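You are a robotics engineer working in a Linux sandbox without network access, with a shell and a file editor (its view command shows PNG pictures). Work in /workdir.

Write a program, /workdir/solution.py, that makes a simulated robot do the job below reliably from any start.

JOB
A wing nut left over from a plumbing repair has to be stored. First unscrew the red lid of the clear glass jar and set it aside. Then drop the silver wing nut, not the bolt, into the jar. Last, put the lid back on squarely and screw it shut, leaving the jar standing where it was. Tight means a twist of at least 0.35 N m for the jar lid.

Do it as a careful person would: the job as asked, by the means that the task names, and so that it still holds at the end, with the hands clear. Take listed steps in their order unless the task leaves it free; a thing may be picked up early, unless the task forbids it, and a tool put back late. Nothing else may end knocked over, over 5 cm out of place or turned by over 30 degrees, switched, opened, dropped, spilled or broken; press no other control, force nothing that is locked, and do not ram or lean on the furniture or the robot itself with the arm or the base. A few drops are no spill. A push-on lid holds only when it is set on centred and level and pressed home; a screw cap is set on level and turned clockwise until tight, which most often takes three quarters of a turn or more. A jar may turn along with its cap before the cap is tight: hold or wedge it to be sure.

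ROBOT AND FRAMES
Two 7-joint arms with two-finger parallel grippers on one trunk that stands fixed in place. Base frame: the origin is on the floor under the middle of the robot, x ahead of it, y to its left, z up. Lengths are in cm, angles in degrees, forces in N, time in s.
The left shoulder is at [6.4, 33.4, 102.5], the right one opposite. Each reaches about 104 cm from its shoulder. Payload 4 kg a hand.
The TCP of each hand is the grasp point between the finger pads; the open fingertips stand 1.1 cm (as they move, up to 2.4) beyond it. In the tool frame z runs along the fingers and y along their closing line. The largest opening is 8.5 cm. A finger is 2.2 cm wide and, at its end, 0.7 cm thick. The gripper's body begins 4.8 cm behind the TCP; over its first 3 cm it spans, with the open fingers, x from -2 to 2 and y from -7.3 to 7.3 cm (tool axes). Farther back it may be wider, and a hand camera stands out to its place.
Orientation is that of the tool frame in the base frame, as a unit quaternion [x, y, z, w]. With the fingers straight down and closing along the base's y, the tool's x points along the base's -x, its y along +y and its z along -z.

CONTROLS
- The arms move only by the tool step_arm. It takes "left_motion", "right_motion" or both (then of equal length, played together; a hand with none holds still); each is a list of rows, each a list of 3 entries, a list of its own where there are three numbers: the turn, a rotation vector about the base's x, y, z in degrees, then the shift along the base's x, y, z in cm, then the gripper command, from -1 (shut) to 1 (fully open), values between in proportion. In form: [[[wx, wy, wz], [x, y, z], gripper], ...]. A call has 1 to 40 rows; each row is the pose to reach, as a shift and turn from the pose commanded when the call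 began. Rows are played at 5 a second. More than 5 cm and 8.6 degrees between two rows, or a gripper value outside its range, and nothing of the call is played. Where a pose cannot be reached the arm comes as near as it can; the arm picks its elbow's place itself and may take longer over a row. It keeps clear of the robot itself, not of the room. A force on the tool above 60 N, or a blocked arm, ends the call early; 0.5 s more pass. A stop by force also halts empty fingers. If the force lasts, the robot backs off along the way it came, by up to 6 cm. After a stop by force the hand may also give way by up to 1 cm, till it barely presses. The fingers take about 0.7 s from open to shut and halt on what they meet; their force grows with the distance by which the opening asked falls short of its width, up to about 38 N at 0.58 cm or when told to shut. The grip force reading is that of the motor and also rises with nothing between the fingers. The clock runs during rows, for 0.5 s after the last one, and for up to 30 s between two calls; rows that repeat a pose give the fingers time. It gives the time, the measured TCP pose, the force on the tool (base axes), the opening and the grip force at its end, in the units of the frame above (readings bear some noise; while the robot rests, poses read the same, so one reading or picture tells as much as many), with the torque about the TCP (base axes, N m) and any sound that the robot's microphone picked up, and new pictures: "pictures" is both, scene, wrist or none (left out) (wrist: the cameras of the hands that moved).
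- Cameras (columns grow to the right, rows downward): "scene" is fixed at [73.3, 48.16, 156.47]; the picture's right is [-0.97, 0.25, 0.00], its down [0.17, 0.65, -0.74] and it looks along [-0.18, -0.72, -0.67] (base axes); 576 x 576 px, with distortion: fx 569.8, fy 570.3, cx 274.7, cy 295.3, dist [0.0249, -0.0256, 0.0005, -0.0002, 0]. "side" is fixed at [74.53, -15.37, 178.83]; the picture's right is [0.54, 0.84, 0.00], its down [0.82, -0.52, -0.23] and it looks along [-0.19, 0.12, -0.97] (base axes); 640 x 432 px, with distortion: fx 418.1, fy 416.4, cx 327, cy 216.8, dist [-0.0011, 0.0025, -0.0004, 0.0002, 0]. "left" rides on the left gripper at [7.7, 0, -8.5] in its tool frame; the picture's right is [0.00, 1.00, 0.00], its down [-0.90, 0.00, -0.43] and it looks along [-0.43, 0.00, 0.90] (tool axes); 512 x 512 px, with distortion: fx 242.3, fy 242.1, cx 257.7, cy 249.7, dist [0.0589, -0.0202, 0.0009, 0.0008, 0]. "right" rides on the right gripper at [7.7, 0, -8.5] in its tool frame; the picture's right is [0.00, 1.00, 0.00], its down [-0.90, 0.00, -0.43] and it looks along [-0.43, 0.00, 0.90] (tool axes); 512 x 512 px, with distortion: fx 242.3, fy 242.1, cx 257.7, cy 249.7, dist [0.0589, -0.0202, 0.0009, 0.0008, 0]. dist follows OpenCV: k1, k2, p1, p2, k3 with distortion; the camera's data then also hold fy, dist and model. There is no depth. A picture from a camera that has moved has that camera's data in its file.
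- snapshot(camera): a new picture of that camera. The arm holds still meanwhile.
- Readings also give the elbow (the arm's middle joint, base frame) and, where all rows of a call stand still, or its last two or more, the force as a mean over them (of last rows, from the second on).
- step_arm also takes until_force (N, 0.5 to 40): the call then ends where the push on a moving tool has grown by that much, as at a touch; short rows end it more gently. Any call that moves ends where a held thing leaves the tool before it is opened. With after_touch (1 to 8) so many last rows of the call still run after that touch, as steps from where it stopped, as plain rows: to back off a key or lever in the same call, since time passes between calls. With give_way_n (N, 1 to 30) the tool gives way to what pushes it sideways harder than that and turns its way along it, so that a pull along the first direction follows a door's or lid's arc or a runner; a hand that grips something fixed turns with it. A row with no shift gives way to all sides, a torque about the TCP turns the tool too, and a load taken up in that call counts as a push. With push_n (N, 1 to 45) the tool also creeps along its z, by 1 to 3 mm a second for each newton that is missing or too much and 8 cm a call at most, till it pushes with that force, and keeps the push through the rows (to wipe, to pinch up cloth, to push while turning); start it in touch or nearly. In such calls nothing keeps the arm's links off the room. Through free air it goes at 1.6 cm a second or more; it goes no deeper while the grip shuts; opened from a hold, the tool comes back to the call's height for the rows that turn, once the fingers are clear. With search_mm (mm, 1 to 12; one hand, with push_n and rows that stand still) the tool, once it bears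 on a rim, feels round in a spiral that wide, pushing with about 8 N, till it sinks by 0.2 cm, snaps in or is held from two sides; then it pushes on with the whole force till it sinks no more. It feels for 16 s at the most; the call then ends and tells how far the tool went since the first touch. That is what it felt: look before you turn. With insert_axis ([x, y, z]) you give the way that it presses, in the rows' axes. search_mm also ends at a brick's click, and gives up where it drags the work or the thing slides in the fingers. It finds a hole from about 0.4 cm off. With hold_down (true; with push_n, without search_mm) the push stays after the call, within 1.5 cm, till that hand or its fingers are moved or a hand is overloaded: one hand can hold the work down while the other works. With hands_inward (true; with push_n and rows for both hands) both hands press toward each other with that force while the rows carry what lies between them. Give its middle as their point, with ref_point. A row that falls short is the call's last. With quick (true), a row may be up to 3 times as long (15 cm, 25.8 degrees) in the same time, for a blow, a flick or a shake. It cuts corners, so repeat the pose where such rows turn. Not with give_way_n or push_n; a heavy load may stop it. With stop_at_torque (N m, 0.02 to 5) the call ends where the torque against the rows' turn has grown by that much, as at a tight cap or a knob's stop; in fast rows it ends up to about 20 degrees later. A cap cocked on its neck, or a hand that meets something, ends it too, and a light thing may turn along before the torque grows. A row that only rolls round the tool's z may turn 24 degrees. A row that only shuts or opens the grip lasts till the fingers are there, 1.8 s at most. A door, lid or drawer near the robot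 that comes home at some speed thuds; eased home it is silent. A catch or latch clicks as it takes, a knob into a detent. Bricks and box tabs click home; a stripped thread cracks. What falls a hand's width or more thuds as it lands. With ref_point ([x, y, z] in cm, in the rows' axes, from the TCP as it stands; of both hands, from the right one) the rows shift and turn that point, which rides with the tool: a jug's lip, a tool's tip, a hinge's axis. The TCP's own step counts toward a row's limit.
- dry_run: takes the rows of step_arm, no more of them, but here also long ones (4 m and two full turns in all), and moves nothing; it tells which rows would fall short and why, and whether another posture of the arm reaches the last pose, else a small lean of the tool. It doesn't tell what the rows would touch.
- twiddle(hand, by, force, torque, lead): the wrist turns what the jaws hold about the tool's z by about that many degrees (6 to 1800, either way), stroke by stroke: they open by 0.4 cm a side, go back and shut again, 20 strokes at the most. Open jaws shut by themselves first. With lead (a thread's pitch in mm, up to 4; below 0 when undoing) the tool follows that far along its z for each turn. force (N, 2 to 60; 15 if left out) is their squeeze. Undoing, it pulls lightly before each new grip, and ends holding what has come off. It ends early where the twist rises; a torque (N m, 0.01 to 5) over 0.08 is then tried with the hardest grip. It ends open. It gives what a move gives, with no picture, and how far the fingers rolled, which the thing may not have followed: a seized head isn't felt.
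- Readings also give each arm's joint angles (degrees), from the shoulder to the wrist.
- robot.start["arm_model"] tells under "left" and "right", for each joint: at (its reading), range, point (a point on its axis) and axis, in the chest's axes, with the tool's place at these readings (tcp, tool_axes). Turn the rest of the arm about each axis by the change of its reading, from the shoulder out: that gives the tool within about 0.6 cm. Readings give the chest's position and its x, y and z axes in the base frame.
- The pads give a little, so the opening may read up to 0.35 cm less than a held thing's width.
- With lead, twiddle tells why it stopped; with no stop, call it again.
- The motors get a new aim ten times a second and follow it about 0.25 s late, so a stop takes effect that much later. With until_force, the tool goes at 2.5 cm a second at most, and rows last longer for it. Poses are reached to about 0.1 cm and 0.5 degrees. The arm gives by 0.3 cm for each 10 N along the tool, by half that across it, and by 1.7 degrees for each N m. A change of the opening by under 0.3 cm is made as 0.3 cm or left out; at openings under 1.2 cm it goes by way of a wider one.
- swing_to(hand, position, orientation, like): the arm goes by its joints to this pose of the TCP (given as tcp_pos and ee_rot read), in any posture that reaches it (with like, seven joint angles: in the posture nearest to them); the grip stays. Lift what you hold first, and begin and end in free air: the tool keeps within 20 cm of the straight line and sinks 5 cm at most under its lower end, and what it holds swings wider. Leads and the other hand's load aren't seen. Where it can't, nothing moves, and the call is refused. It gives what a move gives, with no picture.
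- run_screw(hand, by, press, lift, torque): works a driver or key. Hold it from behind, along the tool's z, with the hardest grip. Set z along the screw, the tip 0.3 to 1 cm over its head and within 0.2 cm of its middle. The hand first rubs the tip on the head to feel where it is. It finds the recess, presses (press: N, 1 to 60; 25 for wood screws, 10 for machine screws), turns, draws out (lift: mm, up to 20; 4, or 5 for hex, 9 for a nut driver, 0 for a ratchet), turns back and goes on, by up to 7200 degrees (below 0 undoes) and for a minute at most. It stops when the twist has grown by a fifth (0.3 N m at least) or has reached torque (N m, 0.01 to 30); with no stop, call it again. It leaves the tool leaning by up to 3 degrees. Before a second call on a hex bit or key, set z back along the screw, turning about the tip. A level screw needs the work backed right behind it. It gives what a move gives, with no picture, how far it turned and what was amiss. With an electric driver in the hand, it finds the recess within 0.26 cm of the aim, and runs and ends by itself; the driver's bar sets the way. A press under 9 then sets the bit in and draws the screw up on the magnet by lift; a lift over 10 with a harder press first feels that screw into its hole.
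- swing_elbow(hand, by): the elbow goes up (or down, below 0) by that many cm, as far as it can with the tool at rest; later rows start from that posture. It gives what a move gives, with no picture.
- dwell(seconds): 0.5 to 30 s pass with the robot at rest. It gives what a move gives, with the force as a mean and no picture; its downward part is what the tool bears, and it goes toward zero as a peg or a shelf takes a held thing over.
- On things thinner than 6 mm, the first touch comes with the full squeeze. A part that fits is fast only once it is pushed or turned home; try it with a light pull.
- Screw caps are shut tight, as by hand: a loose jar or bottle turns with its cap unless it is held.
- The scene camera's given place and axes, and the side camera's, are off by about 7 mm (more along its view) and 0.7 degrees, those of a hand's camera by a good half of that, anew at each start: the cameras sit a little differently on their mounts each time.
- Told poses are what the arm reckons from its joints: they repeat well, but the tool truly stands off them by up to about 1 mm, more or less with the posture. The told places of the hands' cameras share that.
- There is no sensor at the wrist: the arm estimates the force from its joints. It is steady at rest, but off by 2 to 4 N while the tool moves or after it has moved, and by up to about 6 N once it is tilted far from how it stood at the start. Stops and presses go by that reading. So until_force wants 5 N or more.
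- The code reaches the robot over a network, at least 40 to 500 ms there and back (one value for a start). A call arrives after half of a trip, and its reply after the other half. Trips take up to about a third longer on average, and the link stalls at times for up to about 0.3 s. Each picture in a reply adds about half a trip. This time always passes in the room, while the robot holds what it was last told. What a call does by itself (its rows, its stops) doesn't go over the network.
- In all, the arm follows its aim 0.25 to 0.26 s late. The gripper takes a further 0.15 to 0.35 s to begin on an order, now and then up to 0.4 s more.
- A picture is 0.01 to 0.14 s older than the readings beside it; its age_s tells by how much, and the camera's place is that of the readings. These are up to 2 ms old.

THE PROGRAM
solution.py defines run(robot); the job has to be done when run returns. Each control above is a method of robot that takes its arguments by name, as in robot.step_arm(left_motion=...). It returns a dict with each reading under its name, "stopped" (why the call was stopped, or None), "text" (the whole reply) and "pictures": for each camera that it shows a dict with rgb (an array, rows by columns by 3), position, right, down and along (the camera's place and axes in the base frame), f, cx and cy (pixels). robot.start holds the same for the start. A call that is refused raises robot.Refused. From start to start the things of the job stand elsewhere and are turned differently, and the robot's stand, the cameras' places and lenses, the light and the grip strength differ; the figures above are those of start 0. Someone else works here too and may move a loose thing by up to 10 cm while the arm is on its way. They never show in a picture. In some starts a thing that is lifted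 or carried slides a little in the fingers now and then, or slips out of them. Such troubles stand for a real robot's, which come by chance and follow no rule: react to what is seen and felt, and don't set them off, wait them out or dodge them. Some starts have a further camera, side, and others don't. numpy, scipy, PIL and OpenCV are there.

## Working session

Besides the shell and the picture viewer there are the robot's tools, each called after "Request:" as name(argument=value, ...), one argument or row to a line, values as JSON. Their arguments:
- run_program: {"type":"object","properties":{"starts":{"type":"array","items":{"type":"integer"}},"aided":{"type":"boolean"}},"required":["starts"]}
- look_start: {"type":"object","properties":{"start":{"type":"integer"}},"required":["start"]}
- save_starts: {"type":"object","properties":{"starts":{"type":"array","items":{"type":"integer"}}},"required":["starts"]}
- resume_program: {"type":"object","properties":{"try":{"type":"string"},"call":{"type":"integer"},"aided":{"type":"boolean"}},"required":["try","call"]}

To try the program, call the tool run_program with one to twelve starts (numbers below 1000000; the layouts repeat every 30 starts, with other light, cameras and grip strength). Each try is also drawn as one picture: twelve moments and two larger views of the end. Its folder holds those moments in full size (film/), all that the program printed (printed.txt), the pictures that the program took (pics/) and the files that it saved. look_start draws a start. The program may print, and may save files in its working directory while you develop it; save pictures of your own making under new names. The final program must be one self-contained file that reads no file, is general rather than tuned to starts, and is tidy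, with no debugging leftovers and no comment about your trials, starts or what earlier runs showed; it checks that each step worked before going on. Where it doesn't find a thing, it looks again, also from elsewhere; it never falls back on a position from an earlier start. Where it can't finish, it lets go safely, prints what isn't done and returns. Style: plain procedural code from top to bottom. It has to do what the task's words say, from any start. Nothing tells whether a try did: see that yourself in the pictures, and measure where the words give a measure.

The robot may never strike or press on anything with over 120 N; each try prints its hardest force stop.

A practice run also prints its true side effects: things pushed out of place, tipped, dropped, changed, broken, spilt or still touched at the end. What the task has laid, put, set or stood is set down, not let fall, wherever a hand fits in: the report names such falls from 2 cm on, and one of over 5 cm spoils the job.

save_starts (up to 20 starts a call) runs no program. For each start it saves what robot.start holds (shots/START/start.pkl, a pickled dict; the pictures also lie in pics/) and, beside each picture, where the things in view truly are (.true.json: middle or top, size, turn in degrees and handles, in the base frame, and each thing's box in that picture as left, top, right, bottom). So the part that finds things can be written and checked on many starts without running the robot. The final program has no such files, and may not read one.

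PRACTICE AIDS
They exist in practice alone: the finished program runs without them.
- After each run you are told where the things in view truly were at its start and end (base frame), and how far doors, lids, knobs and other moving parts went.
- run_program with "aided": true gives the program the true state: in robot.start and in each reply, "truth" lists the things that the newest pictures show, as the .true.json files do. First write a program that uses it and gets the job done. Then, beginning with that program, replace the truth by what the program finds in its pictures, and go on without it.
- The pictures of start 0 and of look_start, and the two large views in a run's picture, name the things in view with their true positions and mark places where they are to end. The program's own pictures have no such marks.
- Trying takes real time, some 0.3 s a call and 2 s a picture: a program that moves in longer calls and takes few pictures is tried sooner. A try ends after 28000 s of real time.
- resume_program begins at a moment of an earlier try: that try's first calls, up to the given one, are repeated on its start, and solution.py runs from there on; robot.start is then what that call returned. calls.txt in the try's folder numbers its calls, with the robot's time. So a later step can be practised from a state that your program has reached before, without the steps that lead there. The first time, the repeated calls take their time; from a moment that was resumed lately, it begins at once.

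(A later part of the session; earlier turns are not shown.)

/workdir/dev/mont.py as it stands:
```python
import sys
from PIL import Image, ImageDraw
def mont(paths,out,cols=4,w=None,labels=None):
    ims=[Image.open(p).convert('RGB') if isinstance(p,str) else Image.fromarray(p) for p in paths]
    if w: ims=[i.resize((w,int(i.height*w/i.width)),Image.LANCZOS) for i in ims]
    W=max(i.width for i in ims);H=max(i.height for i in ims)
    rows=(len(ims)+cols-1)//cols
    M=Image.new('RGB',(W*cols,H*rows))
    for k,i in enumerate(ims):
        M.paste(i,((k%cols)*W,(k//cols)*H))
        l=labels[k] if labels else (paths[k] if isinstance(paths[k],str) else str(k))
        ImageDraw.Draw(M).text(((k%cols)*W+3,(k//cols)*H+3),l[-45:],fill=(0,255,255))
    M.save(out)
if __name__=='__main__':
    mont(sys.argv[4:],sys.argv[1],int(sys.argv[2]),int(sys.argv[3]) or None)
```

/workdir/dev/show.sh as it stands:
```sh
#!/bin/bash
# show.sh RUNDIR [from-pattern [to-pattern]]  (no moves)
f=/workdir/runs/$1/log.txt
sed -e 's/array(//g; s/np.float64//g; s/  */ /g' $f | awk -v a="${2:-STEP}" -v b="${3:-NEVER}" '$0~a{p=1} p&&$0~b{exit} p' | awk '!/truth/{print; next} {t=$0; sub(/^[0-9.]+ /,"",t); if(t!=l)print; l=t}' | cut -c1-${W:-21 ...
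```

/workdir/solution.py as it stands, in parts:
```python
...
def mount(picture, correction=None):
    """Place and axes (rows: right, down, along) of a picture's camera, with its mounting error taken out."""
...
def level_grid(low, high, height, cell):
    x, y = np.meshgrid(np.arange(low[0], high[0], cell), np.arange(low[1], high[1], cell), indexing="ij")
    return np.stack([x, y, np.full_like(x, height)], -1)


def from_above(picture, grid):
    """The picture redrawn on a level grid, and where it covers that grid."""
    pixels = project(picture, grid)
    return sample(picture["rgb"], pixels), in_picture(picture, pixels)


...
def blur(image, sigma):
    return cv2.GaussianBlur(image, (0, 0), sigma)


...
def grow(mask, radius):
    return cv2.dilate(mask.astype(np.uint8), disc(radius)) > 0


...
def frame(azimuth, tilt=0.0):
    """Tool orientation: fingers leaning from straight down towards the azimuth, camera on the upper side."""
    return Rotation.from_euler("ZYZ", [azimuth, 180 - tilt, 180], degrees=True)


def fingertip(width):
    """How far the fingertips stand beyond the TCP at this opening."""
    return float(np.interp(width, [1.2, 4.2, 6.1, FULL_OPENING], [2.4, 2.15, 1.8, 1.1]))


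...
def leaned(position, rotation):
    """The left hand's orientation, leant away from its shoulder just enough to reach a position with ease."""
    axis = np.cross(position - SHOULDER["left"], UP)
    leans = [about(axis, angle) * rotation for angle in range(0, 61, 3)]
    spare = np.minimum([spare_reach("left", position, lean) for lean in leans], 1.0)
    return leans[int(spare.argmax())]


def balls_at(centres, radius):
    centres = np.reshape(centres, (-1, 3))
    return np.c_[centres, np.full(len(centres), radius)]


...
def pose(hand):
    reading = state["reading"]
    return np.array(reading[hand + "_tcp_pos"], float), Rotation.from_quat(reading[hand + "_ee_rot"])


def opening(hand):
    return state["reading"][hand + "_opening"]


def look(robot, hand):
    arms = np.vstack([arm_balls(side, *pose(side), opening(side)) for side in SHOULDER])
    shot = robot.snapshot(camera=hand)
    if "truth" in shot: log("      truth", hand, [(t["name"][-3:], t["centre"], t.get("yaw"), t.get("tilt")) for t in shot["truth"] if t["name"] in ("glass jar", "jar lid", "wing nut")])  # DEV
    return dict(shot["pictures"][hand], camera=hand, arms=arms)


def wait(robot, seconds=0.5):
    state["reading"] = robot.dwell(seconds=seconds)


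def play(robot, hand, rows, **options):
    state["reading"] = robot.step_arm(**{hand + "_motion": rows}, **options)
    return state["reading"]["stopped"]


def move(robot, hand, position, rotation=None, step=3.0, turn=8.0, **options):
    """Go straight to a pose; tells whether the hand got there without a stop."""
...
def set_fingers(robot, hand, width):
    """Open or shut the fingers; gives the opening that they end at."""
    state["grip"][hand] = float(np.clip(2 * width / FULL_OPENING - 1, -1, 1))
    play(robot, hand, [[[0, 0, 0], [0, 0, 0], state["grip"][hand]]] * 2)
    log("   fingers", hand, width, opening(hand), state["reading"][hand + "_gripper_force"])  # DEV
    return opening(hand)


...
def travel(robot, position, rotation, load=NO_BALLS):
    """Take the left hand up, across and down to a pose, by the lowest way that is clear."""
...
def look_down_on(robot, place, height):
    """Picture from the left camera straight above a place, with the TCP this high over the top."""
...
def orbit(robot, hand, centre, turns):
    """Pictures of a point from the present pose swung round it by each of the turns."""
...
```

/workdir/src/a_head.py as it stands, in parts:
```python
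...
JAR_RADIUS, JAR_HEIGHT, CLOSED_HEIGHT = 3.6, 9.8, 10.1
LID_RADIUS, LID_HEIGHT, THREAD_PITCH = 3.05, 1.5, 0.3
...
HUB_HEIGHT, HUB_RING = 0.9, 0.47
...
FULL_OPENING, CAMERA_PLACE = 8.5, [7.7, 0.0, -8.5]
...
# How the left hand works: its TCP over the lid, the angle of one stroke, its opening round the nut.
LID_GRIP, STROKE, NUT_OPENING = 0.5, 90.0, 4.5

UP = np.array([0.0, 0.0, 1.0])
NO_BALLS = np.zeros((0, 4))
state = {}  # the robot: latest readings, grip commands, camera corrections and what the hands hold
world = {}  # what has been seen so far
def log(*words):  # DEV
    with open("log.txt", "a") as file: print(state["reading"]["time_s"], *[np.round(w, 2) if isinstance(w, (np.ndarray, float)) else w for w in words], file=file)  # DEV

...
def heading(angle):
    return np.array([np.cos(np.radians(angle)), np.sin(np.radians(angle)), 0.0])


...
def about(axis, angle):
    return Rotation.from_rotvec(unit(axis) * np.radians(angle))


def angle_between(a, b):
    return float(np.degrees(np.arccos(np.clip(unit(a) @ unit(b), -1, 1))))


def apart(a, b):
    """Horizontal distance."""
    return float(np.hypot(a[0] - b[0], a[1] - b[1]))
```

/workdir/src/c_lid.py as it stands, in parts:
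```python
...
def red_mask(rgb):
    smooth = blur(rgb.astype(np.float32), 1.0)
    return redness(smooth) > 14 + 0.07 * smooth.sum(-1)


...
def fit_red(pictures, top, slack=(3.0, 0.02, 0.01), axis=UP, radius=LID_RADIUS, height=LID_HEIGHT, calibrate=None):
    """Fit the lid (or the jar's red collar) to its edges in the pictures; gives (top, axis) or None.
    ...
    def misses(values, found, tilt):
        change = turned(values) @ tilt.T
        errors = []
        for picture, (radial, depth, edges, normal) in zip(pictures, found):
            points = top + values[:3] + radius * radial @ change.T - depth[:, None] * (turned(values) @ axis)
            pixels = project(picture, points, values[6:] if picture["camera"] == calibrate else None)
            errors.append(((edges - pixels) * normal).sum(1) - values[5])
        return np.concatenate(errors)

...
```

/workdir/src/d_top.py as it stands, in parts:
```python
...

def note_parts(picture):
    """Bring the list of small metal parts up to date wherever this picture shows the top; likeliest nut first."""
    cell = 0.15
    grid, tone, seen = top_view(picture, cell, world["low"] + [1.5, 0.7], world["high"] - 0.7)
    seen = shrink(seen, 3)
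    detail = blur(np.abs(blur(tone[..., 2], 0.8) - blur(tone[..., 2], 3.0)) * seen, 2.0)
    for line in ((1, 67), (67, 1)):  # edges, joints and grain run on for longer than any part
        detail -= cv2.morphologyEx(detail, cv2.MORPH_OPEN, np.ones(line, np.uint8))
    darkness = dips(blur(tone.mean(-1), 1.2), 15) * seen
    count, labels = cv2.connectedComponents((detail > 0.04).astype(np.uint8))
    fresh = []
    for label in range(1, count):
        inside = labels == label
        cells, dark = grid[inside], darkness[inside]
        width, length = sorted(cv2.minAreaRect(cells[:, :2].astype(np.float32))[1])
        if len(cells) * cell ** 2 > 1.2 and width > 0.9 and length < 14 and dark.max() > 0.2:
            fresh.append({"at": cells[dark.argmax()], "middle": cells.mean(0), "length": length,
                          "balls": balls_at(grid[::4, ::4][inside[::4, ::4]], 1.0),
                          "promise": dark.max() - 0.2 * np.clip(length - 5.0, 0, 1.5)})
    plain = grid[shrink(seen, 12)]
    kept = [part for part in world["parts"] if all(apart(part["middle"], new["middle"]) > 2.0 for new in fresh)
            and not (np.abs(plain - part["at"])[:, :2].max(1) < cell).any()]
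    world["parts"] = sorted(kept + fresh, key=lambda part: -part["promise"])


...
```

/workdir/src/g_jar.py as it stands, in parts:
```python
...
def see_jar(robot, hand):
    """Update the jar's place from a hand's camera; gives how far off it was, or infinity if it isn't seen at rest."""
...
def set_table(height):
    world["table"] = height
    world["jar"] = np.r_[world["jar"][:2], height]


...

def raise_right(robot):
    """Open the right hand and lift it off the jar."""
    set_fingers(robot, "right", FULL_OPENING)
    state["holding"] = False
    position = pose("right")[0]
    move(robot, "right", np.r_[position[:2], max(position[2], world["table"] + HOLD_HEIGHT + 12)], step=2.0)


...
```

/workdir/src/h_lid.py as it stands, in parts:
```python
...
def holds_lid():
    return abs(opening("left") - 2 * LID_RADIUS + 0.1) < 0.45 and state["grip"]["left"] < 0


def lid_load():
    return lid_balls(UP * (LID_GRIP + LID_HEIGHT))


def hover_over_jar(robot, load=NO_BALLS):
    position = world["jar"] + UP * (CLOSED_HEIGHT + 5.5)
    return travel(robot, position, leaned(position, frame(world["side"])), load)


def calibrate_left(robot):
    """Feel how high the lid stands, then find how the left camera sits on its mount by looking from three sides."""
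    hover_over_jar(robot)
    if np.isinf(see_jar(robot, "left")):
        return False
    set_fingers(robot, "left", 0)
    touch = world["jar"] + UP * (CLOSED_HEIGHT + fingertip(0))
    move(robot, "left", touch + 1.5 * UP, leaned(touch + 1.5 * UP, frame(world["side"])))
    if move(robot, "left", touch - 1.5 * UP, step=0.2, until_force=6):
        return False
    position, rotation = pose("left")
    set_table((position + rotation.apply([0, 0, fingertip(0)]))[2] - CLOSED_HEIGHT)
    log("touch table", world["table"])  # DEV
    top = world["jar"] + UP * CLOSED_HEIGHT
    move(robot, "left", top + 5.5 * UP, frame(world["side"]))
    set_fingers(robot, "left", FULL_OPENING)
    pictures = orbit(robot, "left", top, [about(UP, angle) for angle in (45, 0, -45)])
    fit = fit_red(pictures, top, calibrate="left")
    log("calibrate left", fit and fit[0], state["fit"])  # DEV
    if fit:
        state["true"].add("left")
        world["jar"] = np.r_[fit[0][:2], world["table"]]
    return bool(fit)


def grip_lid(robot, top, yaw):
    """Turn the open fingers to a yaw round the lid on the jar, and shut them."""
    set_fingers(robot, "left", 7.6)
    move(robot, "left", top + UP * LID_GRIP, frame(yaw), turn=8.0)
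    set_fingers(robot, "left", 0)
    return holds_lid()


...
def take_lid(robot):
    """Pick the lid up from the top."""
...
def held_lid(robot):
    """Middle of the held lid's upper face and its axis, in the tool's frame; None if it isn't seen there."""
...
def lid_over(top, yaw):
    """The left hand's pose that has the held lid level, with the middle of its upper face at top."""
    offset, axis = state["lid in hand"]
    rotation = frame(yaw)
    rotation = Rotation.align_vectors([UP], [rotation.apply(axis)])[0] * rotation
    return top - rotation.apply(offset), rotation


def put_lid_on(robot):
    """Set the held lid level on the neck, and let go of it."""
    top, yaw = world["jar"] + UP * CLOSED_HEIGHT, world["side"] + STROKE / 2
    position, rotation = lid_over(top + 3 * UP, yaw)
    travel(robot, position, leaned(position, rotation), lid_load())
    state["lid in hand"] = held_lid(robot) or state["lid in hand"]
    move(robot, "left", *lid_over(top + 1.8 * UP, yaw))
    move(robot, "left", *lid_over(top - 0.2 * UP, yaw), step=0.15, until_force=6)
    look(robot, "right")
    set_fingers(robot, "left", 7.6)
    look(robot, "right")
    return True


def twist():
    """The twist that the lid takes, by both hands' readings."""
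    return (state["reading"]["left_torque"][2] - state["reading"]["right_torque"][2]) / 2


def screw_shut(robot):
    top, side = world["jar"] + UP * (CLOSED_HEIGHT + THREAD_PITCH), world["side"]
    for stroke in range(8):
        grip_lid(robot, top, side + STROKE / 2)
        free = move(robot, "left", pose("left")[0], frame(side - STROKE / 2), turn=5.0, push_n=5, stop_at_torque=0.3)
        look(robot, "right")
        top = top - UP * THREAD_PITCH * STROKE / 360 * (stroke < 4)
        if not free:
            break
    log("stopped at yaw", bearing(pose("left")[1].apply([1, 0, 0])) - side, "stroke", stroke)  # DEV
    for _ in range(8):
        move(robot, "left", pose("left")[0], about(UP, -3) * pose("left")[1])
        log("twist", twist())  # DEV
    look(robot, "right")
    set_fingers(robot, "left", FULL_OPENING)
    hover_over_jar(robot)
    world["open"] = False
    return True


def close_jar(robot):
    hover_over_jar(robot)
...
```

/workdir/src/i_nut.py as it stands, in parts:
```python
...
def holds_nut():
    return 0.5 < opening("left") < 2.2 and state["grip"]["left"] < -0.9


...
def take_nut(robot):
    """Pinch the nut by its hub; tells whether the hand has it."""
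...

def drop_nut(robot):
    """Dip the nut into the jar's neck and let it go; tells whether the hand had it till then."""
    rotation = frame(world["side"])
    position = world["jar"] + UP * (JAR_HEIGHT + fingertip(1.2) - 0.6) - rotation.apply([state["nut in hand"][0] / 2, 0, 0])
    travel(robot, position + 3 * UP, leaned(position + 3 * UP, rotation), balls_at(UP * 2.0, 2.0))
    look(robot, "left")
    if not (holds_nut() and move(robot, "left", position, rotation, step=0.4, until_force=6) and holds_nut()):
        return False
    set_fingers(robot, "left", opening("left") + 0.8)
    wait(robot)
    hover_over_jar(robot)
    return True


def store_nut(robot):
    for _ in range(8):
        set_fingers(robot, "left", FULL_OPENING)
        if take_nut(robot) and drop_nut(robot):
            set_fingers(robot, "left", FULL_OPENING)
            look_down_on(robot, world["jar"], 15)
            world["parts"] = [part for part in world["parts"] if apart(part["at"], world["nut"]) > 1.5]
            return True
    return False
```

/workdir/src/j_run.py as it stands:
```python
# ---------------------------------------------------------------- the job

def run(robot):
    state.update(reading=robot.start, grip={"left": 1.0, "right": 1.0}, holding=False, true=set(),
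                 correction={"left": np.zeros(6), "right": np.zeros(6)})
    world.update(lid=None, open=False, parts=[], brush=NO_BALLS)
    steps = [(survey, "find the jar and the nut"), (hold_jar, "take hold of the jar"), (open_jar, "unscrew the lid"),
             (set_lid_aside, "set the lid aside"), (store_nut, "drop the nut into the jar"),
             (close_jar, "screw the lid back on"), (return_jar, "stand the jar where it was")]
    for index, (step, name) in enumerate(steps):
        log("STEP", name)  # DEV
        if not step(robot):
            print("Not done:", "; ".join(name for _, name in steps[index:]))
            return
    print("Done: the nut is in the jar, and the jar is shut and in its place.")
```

View /tmp/m.png

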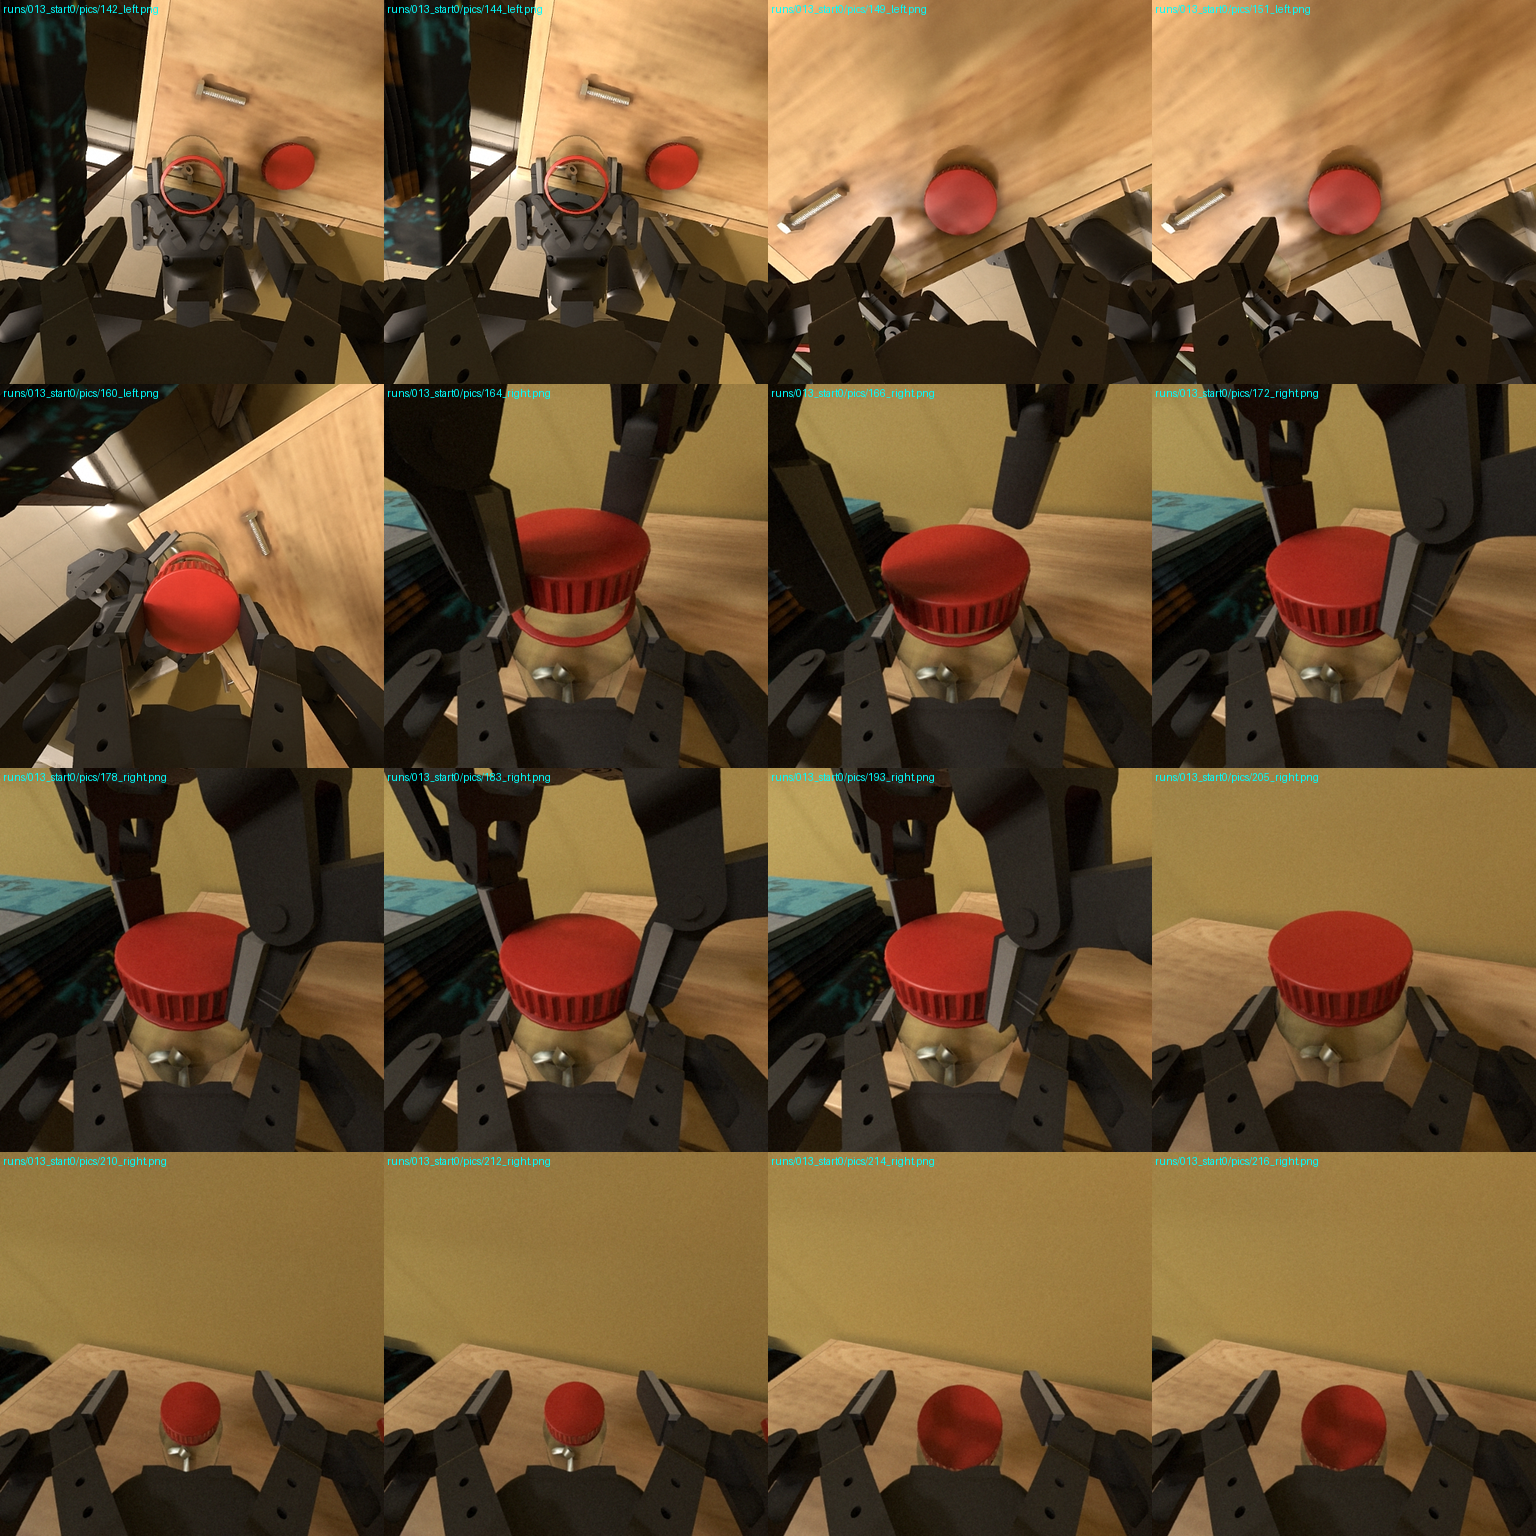

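```bash
cd /workdir && python3 dev/mont.py /tmp/m.png 3 512 runs/013_start0/pics/{125_left,138_left,046_right}.png
```

```text
(no output)
```

View /tmp/m.png

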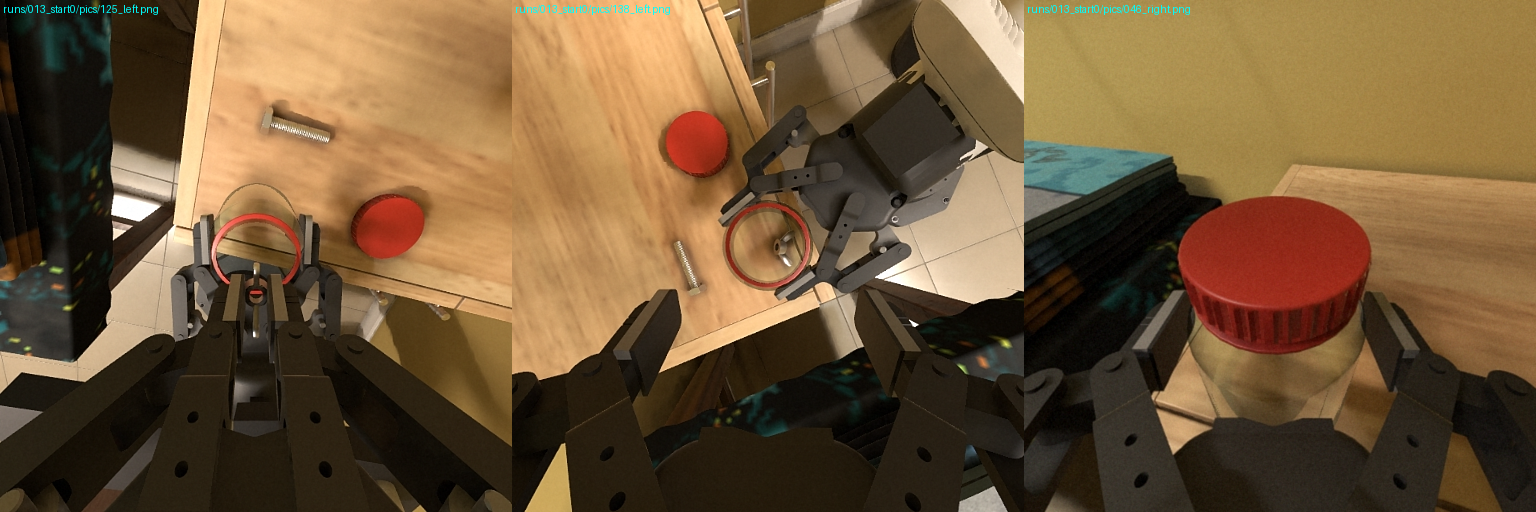

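```bash
cd /workdir && python3 - <<'EOF'
import re
def sub(path, old, new, count=1):
    s=open(path).read()
    assert old in s, (path, old)
    open(path,'w').write(s.replace(old,new,count))

# fit tolerance in cm at close range
sub('src/c_lid.py', """            errors.append(((edges - pixels) * normal).sum(1) - values[5])
""", """            roughness = max(1.0, 0.08 * picture["f"] / np.linalg.norm(mount(picture)[0] - top))
            errors.append(((edges - pixels) * normal).sum(1) / roughness - values[5])
""")

# detail measure shared by note_parts and the look into the jar
sub('src/d_top.py', """def note_parts(picture):""", """def fine_detail(tone, seen):
    \"\"\"Local contrast in blue, in which metal stands out and wood is plain.\"\"\"
    return blur(np.abs(blur(tone[..., 2], 0.8) - blur(tone[..., 2], 3.0)) * seen, 2.0)


def note_parts(picture):""")
sub('src/d_top.py', """    detail = blur(np.abs(blur(tone[..., 2], 0.8) - blur(tone[..., 2], 3.0)) * seen, 2.0)
""", """    detail = fine_detail(tone, seen)
""")

s=open('src/h_lid.py').read()
a=s.index('def calibrate_left'); b=s.index('def grip_lid')
s=s[:a]+'''def feel_lid(robot):
    """Height of the top of the lid on the jar, felt with the shut fingertips; None if they meet nothing."""
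    set_fingers(robot, "left", 0)
    touch = world["jar"] + UP * (CLOSED_HEIGHT + fingertip(0))
    move(robot, "left", touch + 1.5 * UP, leaned(touch + 1.5 * UP, frame(world["side"])))
    free = move(robot, "left", touch - 1.5 * UP, step=0.2, until_force=6)
    position, rotation = pose("left")
    hover_over_jar(robot)
    set_fingers(robot, "left", FULL_OPENING)
    log("feel_lid", free, (position + rotation.apply([0, 0, fingertip(0)]))[2])  # DEV
    return None if free else (position + rotation.apply([0, 0, fingertip(0)]))[2]


def calibrate_left(robot):
    """Feel how high the lid stands, then find how the left camera sits on its mount by looking from three sides."""
    hover_over_jar(robot)
    height = None if np.isinf(see_jar(robot, "left")) else feel_lid(robot)
    if height is None:
        return False
    set_table(height - CLOSED_HEIGHT)
    top = world["jar"] + UP * CLOSED_HEIGHT
    pictures = orbit(robot, "left", top, [about(UP, angle) for angle in (45, 0, -45)])
    fit = fit_red(pictures, top, calibrate="left")
    log("calibrate left", fit and fit[0], state["fit"])  # DEV
    if fit:
        state["true"].add("left")
        world["jar"] = np.r_[fit[0][:2], world["table"]]
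    return bool(fit)


'''+s[b:]
a=s.index('def put_lid_on')
s=s[:a]+'''def put_lid_on(robot):
    """Set the held lid level on the neck and let go of it; tells whether it then lies there squarely."""
    top, yaw = world["jar"] + UP * CLOSED_HEIGHT, world["side"] + STROKE / 2
    position, rotation = lid_over(top + 3 * UP, yaw)
    travel(robot, position, leaned(position, rotation), lid_load())
    if not holds_lid():
        return False
    state["lid in hand"] = held_lid(robot) or state["lid in hand"]
    move(robot, "left", *lid_over(top + 1.8 * UP, yaw))
    position, rotation = lid_over(top + THREAD_PITCH * UP, yaw)
    move(robot, "left", position - 0.5 * UP, rotation, step=0.15, until_force=6)
    log("lid contact", pose("left")[0] - position)  # DEV
    if pose("left")[0][2] > position[2] + 0.35:
        play(robot, "left", [[[0, 0, 0], [0, 0, 0], state["grip"]["left"]]] * 10, push_n=6, search_mm=4,
             insert_axis=[0, 0, -1])
        log("lid search", pose("left")[0] - position, state["reading"]["stopped"], state["reading"]["text"][:400])  # DEV
    set_fingers(robot, "left", FULL_OPENING)
    hover_over_jar(robot)
    fit = fit_red([look(robot, "left")], top + THREAD_PITCH * UP, (1.0, 0.5, 6.0))
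    log("lid seat", fit and (fit[0] - top, angle_between(fit[1], UP)), state["fit"])  # DEV
    return bool(fit) and apart(fit[0], top) < 0.4 and fit[0][2] < top[2] + 0.9 and angle_between(fit[1], UP) < 5


def twist():
    return state["reading"]["left_torque"][2]


def screw_shut(robot):
    """Turn the lid clockwise by quarter turns, and by small steps once it resists, until it has stayed tight."""
    top, side = world["jar"] + UP * (CLOSED_HEIGHT + THREAD_PITCH), world["side"]
    end, tight_steps = frame(side - STROKE / 2), 0
    move(robot, "left", top + UP * (LID_GRIP + 2), end)
    idle = twist()
    log("idle", idle)  # DEV
    move(robot, "left", top + UP * (LID_GRIP + 1), frame(side + STROKE / 2))
    for stroke in range(8):
        if not grip_lid(robot, top - UP * THREAD_PITCH * min(stroke * STROKE / 360, 1), side + STROKE / 2):
            return False
        move(robot, "left", pose("left")[0], end, turn=5.0, push_n=5, stop_at_torque=0.3)
        log("stroke", stroke, "left over", np.degrees((pose("left")[1] * end.inv()).magnitude()), twist())  # DEV
        for _ in range(int(np.degrees((pose("left")[1] * end.inv()).magnitude()) / 3)):
            move(robot, "left", pose("left")[0], about(UP, -3) * pose("left")[1])
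            tight_steps += twist() - idle > TIGHT
            log("twist", twist() - idle, state["reading"]["right_torque"][2])  # DEV
            if tight_steps == 4:
                return True
    return False


def close_jar(robot):
    hover_over_jar(robot)
    see_jar(robot, "left")
    if not (take_lid(robot) and put_lid_on(robot) and screw_shut(robot)):
        return False
    set_fingers(robot, "left", FULL_OPENING)
    hover_over_jar(robot)
    world["open"] = False
    height = feel_lid(robot)
    return height is not None and height < world["table"] + CLOSED_HEIGHT + 0.2


'''
open('src/h_lid.py','w').write(s)
sub('src/a_head.py', """LID_GRIP, STROKE, NUT_OPENING = 0.5, 90.0, 4.5
""", """LID_GRIP, STROKE, NUT_OPENING = 0.5, 90.0, 4.5
TIGHT = 0.42
""")

s=open('src/i_nut.py').read()
a=s.index('def drop_nut')
s=s[:a]+'''def drop_nut(robot):
    """Dip the nut into the jar's neck and let it go."""
    rotation = frame(world["side"])
    position = world["jar"] + UP * (JAR_HEIGHT + fingertip(1.2)) - rotation.apply([state["nut in hand"][0] / 2, 0, 0])
    travel(robot, position + 2.5 * UP, leaned(position + 2.5 * UP, rotation), balls_at(UP * 2.0, 2.0))
    if holds_nut() and move(robot, "left", position - 1.2 * UP, rotation, step=0.4, until_force=6):
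        set_fingers(robot, "left", opening("left") + 0.8)
        wait(robot)
    hover_over_jar(robot)


def nut_in_jar(robot):
    """Look down through the neck: the bottom of an empty jar is plain."""
    picture = look_down_on(robot, world["jar"], 15)
    grid = level_grid(world["jar"] - 5, world["jar"] + 5, world["table"] + HUB_HEIGHT, 0.15)
    image, seen = from_above(picture, grid)
    inside = (np.linalg.norm((grid - world["jar"])[..., :2], axis=-1) < 2.7) & ~grow(red_mask(image), 4) & seen
    detail = fine_detail(np.log(image.astype(np.float32) + 8), inside)
    log("nut_in_jar", float(detail.max()), float((detail > 0.06).sum() * 0.15 ** 2))  # DEV
    return detail.max() > 0.08


def store_nut(robot):
    nut_in_jar(robot)  # DEV
    for _ in range(8):
        set_fingers(robot, "left", FULL_OPENING)
        if not take_nut(robot):
            continue
        drop_nut(robot)
        set_fingers(robot, "left", FULL_OPENING)
        world["parts"] = [part for part in world["parts"] if apart(part["at"], world["nut"]) > 1.5]
        if nut_in_jar(robot):
            return True
    return False


'''
open('src/i_nut.py','w').write(s)

sub('src/g_jar.py', """    raise_right(robot)
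    return see_jar(robot, "right") < 2
""", """    raise_right(robot)
    move(robot, "right", pose("right")[0] + 8 * UP - 6 * heading(world["side"]))
    see_jar(robot, "right")
    return apart(world["jar"], world["home"][0]) < 2
""")
sub('src/j_run.py', """        log("STEP", name)  # DEV
""", """        if index < state.get("first", 0): continue  # DEV
        log("STEP", name); import pickle; pickle.dump((dict(state, reading=state["reading"]["time_s"]), world), open(f"step{index}.pkl", "wb"))  # DEV
""")
sub('src/j_run.py', """    steps = [""", """    if "RESUME" in globals(): RESUME(robot)  # DEV
    steps = [""")
EOF
cat > dev/resume.py <<'EOF'
# usage: resume.py RUN STEP [extra.py]   builds solution.py so that it goes on from that step of that run
import sys, pickle, base64, glob, os, numpy as np
run, step = sys.argv[1], int(sys.argv[2])
raw = open(f'/workdir/runs/{run}/step{step}.pkl', 'rb').read()
st, w = pickle.loads(raw)
calls = [l.split() for l in open(f'/workdir/runs/{run}/calls.txt') if l[0].isdigit()]
t = st['reading']
n = min(calls, key=lambda c: abs(float(c[1]) - t))
src = ''.join(open(f).read() for f in sorted(glob.glob('/workdir/src/*.py')))
src += f'''

def RESUME(robot):
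    import pickle, base64
    st, w = pickle.loads(base64.b64decode("{base64.b64encode(raw).decode()}"))
    state.update(st, reading=robot.start, first={step}); world.update(w)
    if "left_tcp_pos" not in robot.start: wait(robot)
    if "EXTRA" in globals(): EXTRA(robot)
'''
if len(sys.argv) > 3: src += '\n' + open(sys.argv[3]).read()
open('/workdir/solution.py', 'w').write(src)
compile(src, 's', 'exec')
print('time', t, 'call', n)
EOF
dev/build.sh
```

```text
1248 solution.py
```

Request:
run_program(
  starts=[1,2,3],
  aided=true,
)

```text
start 1: the program ran to its end; ended at 307 s after 212 calls; force stops 0; side effects: none; picture: runs/014_start1/film.png
truly, at the start (base frame, cm): glass jar middle [86.1, -18.0, 84.9], turned 78.0 degrees; wing nut middle [78.4, 5.5, 81.0], turned -133.0 degrees; parts jar top [86.1, -18.0, 80.4], turned 78.0 degrees
truly, at the end (base frame, cm): glass jar middle [86.2, -17.7, 84.9], turned 85.0 degrees; wing nut middle [85.1, -18.0, 81.4], turned -160.0 degrees; parts jar top [86.2, -17.7, 80.4], turned 85.0 degrees; jar lid middle [86.2, -17.7, 89.4], turned 172.0 degrees; hand brush middle [78.7, -35.0, 83.9], turned -5.0 degrees; bolt middle [72.4, 9.0, 80.9], turned -90.0 degrees
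truly, parts that move: left low cupboard door turns from 0 (shut) to 108 (open) degrees: 0 at the start, 0 to 0 on the way, 0 at the end
Done: the nut is in the jar, and the jar is shut and in its place.

start 2: the program ran to its end; ended at 378 s after 197 calls; force stops 0; side effects: none; picture: runs/014_start2/film.png
truly, at the start (base frame, cm): glass jar middle [67.5, -6.2, 84.9], turned 1.0 degrees; wing nut middle [63.9, 16.5, 81.0], turned -101.0 degrees; parts jar top [67.5, -6.2, 80.4], turned 1.0 degrees; jar lid middle [67.5, -6.2, 89.4], turned 1.0 degrees
truly, at the end (base frame, cm): glass jar middle [67.8, -6.4, 84.9], turned -1.0 degrees; wing nut middle [67.7, -6.5, 81.4], turned 19.0 degrees; parts jar top [67.8, -6.4, 80.4], turned -1.0 degrees; jar lid middle [67.8, -6.4, 89.4], turned 105.0 degrees; bolt middle [80.0, 0.6, 80.9], turned -90.0 degrees; hand brush middle [78.7, -30.0, 83.9], turned -5.0 degrees
truly, parts that move: left low cupboard door turns from 0 (shut) to 108 (open) degrees: 0 at the start, 0 to 0 on the way, 0 at the end
Done: the nut is in the jar, and the jar is shut and in its place.

start 3: the program ran to its end; ended at 339 s after 249 calls; force stops 0; side effects: none; picture: runs/014_start3/film.png
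truly, at the start (base frame, cm): glass jar middle [79.0, -3.9, 84.9], turned -143.0 degrees; wing nut middle [56.1, 6.0, 81.0], turned 41.0 degrees; parts jar top [79.0, -3.9, 80.4], turned -143.0 degrees; bolt middle [59.7, 24.0, 80.9], turned -90.0 degrees
truly, at the end (base frame, cm): glass jar middle [79.1, -4.2, 84.9], turned -149.0 degrees; wing nut middle [79.0, -4.3, 81.4], turned 20.0 degrees; parts jar top [79.1, -4.2, 80.4], turned -149.0 degrees; jar lid middle [79.1, -4.2, 89.4], turned -40.0 degrees; hand brush middle [68.7, -20.0, 83.9], turned -5.0 degrees; bolt middle [59.7, 24.0, 80.9], turned -90.0 degrees
truly, parts that move: right low cupboard door turns from 0 (shut) to 108 (open) degrees: 0 at the start, 0 to 0 on the way, 0 at the end; left low cupboard door turns from 0 (shut) to 108 (open) degrees: 0 at the start, 0 to 0 on the way, 0 at the end
Done: the nut is in the jar, and the jar is shut and in its place.
```

```bash
cd /workdir; for i in 1 2 3; do echo == $i; W=200 dev/show.sh 014_start$i | grep -v -e fingers -e ' move ' -e truth -e travel -e swing | awk '/twist/{t=t" "$3"/"$4; next} {if(t){print "   twist"t; t=""} print}' | cut -c1-330; done
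```

```text
== 1
0.0 STEP find the jar and the nut
12.2 survey jar [ 86.52 -17.16 80.38] top [ 59.27 -47.16] [101.27 18.84] parts [([78.9, 6. ]), 0.55), ([72.9, 6.3]), 0.06)]
12.2 STEP take hold of the jar
26.3 take_jar side 15 0.0
29.9 see_jar right [ 85.09 -17.61 80.38] ([ 0.31, 0.06, 0.05, 0. , -0. , -0.03]), [(72, 72)])
36.6 calibrate right [ 86.17 -17.91 89.83] ([ 1.08, -0.29, -0.66, 0. , -0. , 0.19, 0.47, -0.21, 1.12,
 0.37, -0.14, 0.1 ]), [(42, 42), (42, 42), (72, 72), (71, 71)])
39.2 see_jar right [ 86.2 -17.81 79.73] ([ 0.03, 0.09, -0. , -0. , -0. , -0.12]), [(51, 53)])
43.5 close_on_jar [ 86.3 -17.8 79.73] [ 86.2 -17.79 84.96] ([ 0.1 , 0.02, 0.01, -0. , -0. , 0.32]), [(48, 48)])
46.2 work spot ([65.67268216, 1.23928535, 79.72760931]), 15) 5.23
46.2 bring_jar [65.67 1.24 79.73] 15 0.8
56.7 close_on_jar [65.77 1.38 79.73] [65.75 1.23 84.95] ([ 0.08, 0.17, 0.01, -0. , -0. , 0.28]), [(48, 48)])
59.7 STEP unscrew the lid
65.4 see_jar left [65.95 1.9 79.73] ([ 0.12, 0.02, 0.22, -0. , 0. , 0.03]), [(71, 72)])
75.6 feel_lid False 90.12
81.1 calibrate left [65.62 1.47 90.12] ([-0.32, -0.43, -0. , -0. , 0. , 0.08, 0.31, 0.49, 0.09,
 -0.25, -0.06, -0. ]), [(71, 72), (70, 72), (70, 72)])
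124.4 STEP set the lid aside
124.4 lid spot 3.08 ([65.12268216, 12.98928535, 80.02004316]), 40)
135.3 see_lid [65.14 13.1 81.51] ([-0.07, -0.01, -0.01, 0. , -0. , -0.64]), [(66, 72)])
135.3 STEP drop the nut into the jar
140.6 nut_in_jar 0.14 11.3
145.1 find_nut [78.92 6.04 81.28] [78.52 5.64 80.92] (0.92, 0.47)
145.1 take_nut [78.52 5.64 80.92] wings 48.0 1.75 ((18.94780413367741), 20)
152.1 hover hub [78.47 5.59 80.92] (1.01, 0.4)
177.2 nut_in_jar 0.33 16.6
177.2 STEP screw the lid back on
183.7 see_jar left [65.65 1.5 80.02] ([0.03, 0.03, 0. , 0. , 0. , 0.34]), [(72, 72)])
184.8 take_lid 0.57 ((40.93582796726207), 0)
188.8 see_lid [65.16 13.11 81.51] ([-0.07, -0.02, -0.01, 0. , -0. , -0.56]), [(66, 72)])
198.2 held_lid ([65.65766827, 1.48469187, 93.01478582]), [0.02045941, 0.01301194, 0.99970601])) ([ 0.02, -0.05, -0.15, -0.6 , 1.39, -0.01]), [(40, 40)])
202.1 lid contact [-0.06 -0.05 -0.01]
207.4 lid seat ([0.07921154, 0.05737297, 0.36782092]), 3.3907856400523486) ([ 0.08, 0.06, 0.07, -1.49, 3.04, 0.04]), [(69, 72)])
209.3 idle -0.05
222.5 stroke 0 left over 0.38 0.14
232.7 stroke 1 left over 60.72 0.11
   twist 0.1/0.09 0.1/0.07 -0.02/0.07 -0.08/0.06 0.02/0.08 -0.04/0.07 0.11/0.03 0.08/0.06 0.18/0.07 0.09/0.08 0.02/0.04 0.04/0.06 0.19/0.06 -0.05/0.05 0.12/0.06 0.07/0.07 0.05/0.05 0.06/0.04 0.07/0.04 0.07/0.05
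258.7 stroke 2 left over 10.76 -0.3
   twist 0.34/-0.18 0.58/-0.33 0.73/-0.4
268.0 stroke 3 left over 88.8 -0.28
   twist 0.42/-0.15 0.8/-0.41 1.06/-0.88
285.1 feel_lid False 90.16
285.1 STEP stand the jar where it was
289.5 bring_jar [ 86.3 -17.8 79.73] 15 0.8
297.8 close_on_jar [ 86.23 -17.69 80.02] [ 86.33 -17.78 84.75] ([-0.07, 0.1 , -0.04, -0. , 0. , -1.09]), [(49, 49)])
306.5 see_jar right [ 86.12 -17.56 80.02] ([ 0.25, 0.05, -0. , 0. , -0. , -0.28]), [(72, 72)])
== 2
0.0 STEP find the jar and the nut
13.9 survey jar [67.65 -6.24 79.76] top [ 58.9 -42.74] [100.9 23.26] parts [([64. , 16.3]), 0.61), ([81.1, 2.2]), 0.08)]
13.9 STEP take hold of the jar
30.4 take_jar side 15 0.0
34.6 see_jar right [67.98 -6.41 79.76] ([ 0.01, -0.01, 0.49, 0. , -0. , 0.03]), [(70, 72)])
45.3 calibrate right [67.75 -6.22 89.99] ([-0.23, 0.2 , 0.13, 0. , -0. , 0.16, -0.22, 0.06, 0.08,
 0.88, 0.03, -0.14]), [(42, 42), (41, 42), (72, 72), (70, 72)])
49.7 see_jar right [67.93 -6.17 79.89] ([ 0.04, 0.06, -0. , 0. , -0. , -0.08]), [(49, 49)])
55.5 close_on_jar [68.15 -6.15 79.89] [67.9 -6.18 85.07] ([ 0.23, 0.01, 0.01, 0. , -0. , 0.26]), [(46, 46)])
59.5 work spot ([65.30370136, 0.85934312, 79.89030436]), 15) 2.58
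59.5 bring_jar [65.3 0.86 79.89] 15 0.8
67.0 close_on_jar [65.41 0.7 79.89] [65.4 0.89 85.03] ([ 0.1 , -0.2 , 0.01, 0. , 0. , 0.18]), [(47, 47)])
71.2 STEP unscrew the lid
78.4 see_jar left [64.98 0.28 79.89] ([-0.07, -0.02, -0.18, -0. , 0. , 0.02]), [(70, 72)])
91.9 feel_lid False 90.13
99.8 calibrate left [64.78 0.48 90.13] ([-0.2 , 0.2 , -0. , -0. , 0. , 0.01, -0.22, 0.32, -0.27,
 -0.22, 0.07, 0.01]), [(72, 72), (72, 72), (72, 72)])
151.0 STEP set the lid aside
151.0 lid spot 1.2 ([72.75370136, 12.60934312, 80.0300048 ]), 0)
166.2 see_lid [72.68 12.61 81.52] ([-0.06, 0.04, -0.01, 0. , -0. , -0.65]), [(56, 72)])
166.2 STEP drop the nut into the jar
171.8 nut_in_jar 0.12 4.0
178.1 find_nut [64. 16.31 80.66] [63.75 16.51 80.93] (1.09, 0.53)
178.1 take_nut [63.75 16.51 80.93] wings 78.0 0.43 ((-86.40969374121757), 0)
187.2 hover hub [63.75 16.46 80.93] (1.01, 0.79)
220.6 nut_in_jar 0.42 12.28
220.6 STEP screw the lid back on
230.3 see_jar left [64.78 0.46 80.03] ([-0. , -0.01, 0. , 0. , 0. , 0.17]), [(72, 72)])
232.4 take_lid 0.17 ((-17.412521026633033), 5)
238.3 see_lid [72.6 12.62 81.52] ([-0.07, 0.07, -0.01, -0. , -0. , -0.98]), [(64, 72)])
253.2 held_lid ([64.6751559 , 0.52579433, 92.8751744 ]), [ 0.00637497, -0.01279314, 0.99989784])) ([-0.08, 0.11, -0.34, 0.69, 0.64, -0.02]), [(60, 65)])
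258.4 lid contact [0. 0.04 0.6 ]
261.5 lid search [-0.05 -0.05 -0.21] stopped in row 10 (left hand): it sank and bears again, or is held from two sides; the commanded pose is now the measured one time_s: 261.5
left_tcp_pos: [64.78, 0.28, 91.26]
left_ee_rot: [0.866, 0.499, 0.038, -0.019]
left_ft_force: [0.2, -0.7, 0.1]
left_mean force: [-0.72, -1.47, 3.62]
left_torque: [0.14, 0.03, 0.12]
left_opening: 6.08
left_gripper_force: 37.4
left_joint angles: [34.8, 58.2, 12.9, 36.8, -6.1, 85.2, -87.4]
left_elbow: [35.7, 13.0, 124.48]
right_tcp_pos: [65.38, 0.66, 85.16]
right_ee_rot: [0.77, 0.103, 0.
268.7 lid seat ([0.13791955, 0.059165 , 0.31276465]), 3.7515461486479498) ([ 0.14, 0.06, 0.01, -1.09, 3.59, 0.04]), [(72, 72)])
271.5 idle 0.25
285.6 stroke 0 left over 0.23 0.27
299.3 stroke 1 left over 0.29 0.19
313.0 stroke 2 left over 19.37 -0.01
   twist -0.05/-0.06 0.17/-0.27 0.29/-0.41 0.41/-0.38 0.53/-0.48 0.49/-0.44
328.7 stroke 3 left over 88.19 -0.42
   twist 0.11/-0.28 0.43/-0.67 0.9/-1.16
352.1 feel_lid False 90.12
352.1 STEP stand the jar where it was
357.4 bring_jar [68.15 -6.15 79.89] 15 0.8
364.5 close_on_jar [68.28 -6.26 80.03] [68.25 -6.11 85.15] ([ 0.06, -0.09, -0.01, -0. , 0. , -0.43]), [(47, 47)])
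376.8 see_jar right [67.86 -6.41 80.03] ([ 0.22, 0.05, -0. , 0. , -0. , -0.17]), [(71, 72)])
== 3
0.0 STEP find the jar and the nut
12.7 survey jar [78.33 -3.93 80.48] top [ 48.08 -32.93] [90.08 33.07] parts [([55.6, 6. ]), 0.88), ([59.3, 20.9]), 0.04)]
12.7 STEP take hold of the jar
26.4 take_jar side 15 0.0
29.9 see_jar right [79.86 -4.23 80.48] ([ 0.77, 0.18, -0.74, 0. , -0. , -0.02]), [(72, 72)])
37.0 calibrate right [79.46 -4.1 89.83] ([-0.4 , 0.13, -0.75, 0. , -0. , 0.07, -0.27, -0.04, -0.19,
 0.8 , -0.08, -0.09]), [(41, 41), (41, 41), (71, 72), (67, 72)])
39.9 see_jar right [79.54 -4.04 79.73] ([ 0.02, 0.03, -0.01, 0. , -0. , -0.41]), [(51, 52)])
44.3 close_on_jar [79.58 -4.03 79.73] [79.56 -3.95 84.95] ([ 0.03, 0.01, -0.02, -0. , 0. , -0.5 ]), [(47, 47)])
47.7 work spot ([59.27686484, -8.53444605, 79.73087579]), 0) 2.61
47.7 bring_jar [59.28 -8.53 79.73] 0 0.8
59.6 close_on_jar [59.49 -8.83 79.73] [59.26 -8.59 84.98] ([ 0.29, -0.25, -0.01, -0. , 0. , -0.37]), [(47, 47)])
62.4 STEP unscrew the lid
68.5 see_jar left [58.77 -8.94 79.73] ([ 0.6 , 0.03, 1.02, -0. , 0. , 0.08]), [(72, 72)])
79.0 feel_lid False 90.14
84.6 calibrate left [58.68 -8.92 90.14] ([-0.09, 0.02, 0. , -0. , 0. , 0.22, -0.02, -0.07, 0.55,
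 -0.44, 0.04, 0. ]), [(71, 72), (72, 72), (72, 72)])
127.5 STEP set the lid aside
127.5 lid spot 0.38 ([66.72686484, 1.61555395, 80.040024 ]), 0)
139.2 see_lid [66.57 1.6 81.53] ([-0.11, 0.04, -0.01, -0. , -0. , -0.79]), [(52, 72)])
139.2 STEP drop the nut into the jar
143.9 nut_in_jar 0.11 3.22
148.4 find_nut [55.58 6.02 81.38] [55.93 5.92 80.94] (1.26, 0.39)
148.4 take_nut [55.93 5.92 80.94] wings 42.0 0.33 ((30.972346788985977), 0)
154.9 hover hub [55.98 5.87 80.94] (0.82, 0.23)
180.6 nut_in_jar 0.46 9.38
180.6 STEP screw the lid back on
187.4 see_jar left [58.71 -8.93 80.04] ([ 0.03, -0.02, 0. , 0. , 0. , 0.37]), [(72, 72)])
188.5 take_lid 0.11 ((-17.856126338572874), 0)
194.2 see_lid [66.66 1.66 81.54] ([-0.05, 0.12, -0. , -0. , -0. , -0.39]), [(57, 71)])
205.5 held_lid ([58.58980294, -8.8871497 , 93.28955581]), [-0.00688983, 0.00986499, 0.9999276 ])) ([-0.09, 0.03, -0.06, -0.59, -0.03, -0.01]), [(33, 34)])
210.0 lid contact [-0.02 -0.04 -0.06]
216.2 lid seat ([0.21724759, 0.06572141, 0.32812398]), 4.042281674481157) ([0.22, 0.07, 0.03, 0.11, 4.04, 0.04]), [(72, 72)])
218.2 idle 0.2
226.5 stroke 0 left over 84.06 0.17
   twist 0.13/0.6 -0.01/0.57 0.1/0.59 0.01/0.58 -0.06/0.58 0.0/0.59 -0.07/0.6 -0.05/0.59 0.0/0.57 -0.03/0.62 0.1/0.61 0.0/0.61 -0.04/0.63 -0.11/0.61 -0.05/0.59 0.1/0.59 0.0/0.6 -0.07/0.65 0.06/0.65 0.08/0.64 -0.01/0.62 0.02/0.63 0.06/0.63 0.1/0.64 -0.09/0.61 -0.07/0.72 0.01/0.59 0.06/0.61
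256.7 stroke 1 left over 77.79 0.1
   twist -0.09/0.53 -0.08/0.53 -0.06/0.54 0.05/0.52 0.04/0.52 0.07/0.52 0.05/0.51 -0.16/0.53 0.17/0.53 -0.03/0.53 -0.01/0.57 -0.05/0.52 0.06/0.53 -0.07/0.55 -0.08/0.53 -0.06/0.55 -0.16/0.54 -0.14/0.55 0.0/0.59 0.08/0.61 -0.04/0.61 -0.08/0.65 0.09/0.63 -0.05/0.75 0.02/0.77
286.9 stroke 2 left over 13.81 0.02
   twist 0.33/0.15 0.45/0.02 0.29/0.04 0.73/-0.08
297.2 stroke 3 left over 88.24 -0.18
   twist 0.2/0.5 0.69/0.07 0.56/0.03
316.0 feel_lid False 90.15
316.0 STEP stand the jar where it was
321.0 bring_jar [79.58 -4.03 79.73] 15 0.8
328.9 close_on_jar [79.06 -4.22 80.04] [79.59 -4.05 84.8 ] ([-0.56, -0.13, -0.01, -0. , 0. , -0.42]), [(31, 37)])
338.4 see_jar right [79.36 -4.46 80.04] ([ 0.21, 0.06, -0. , 0. , -0. , -0.42]), [(72, 72)])
```

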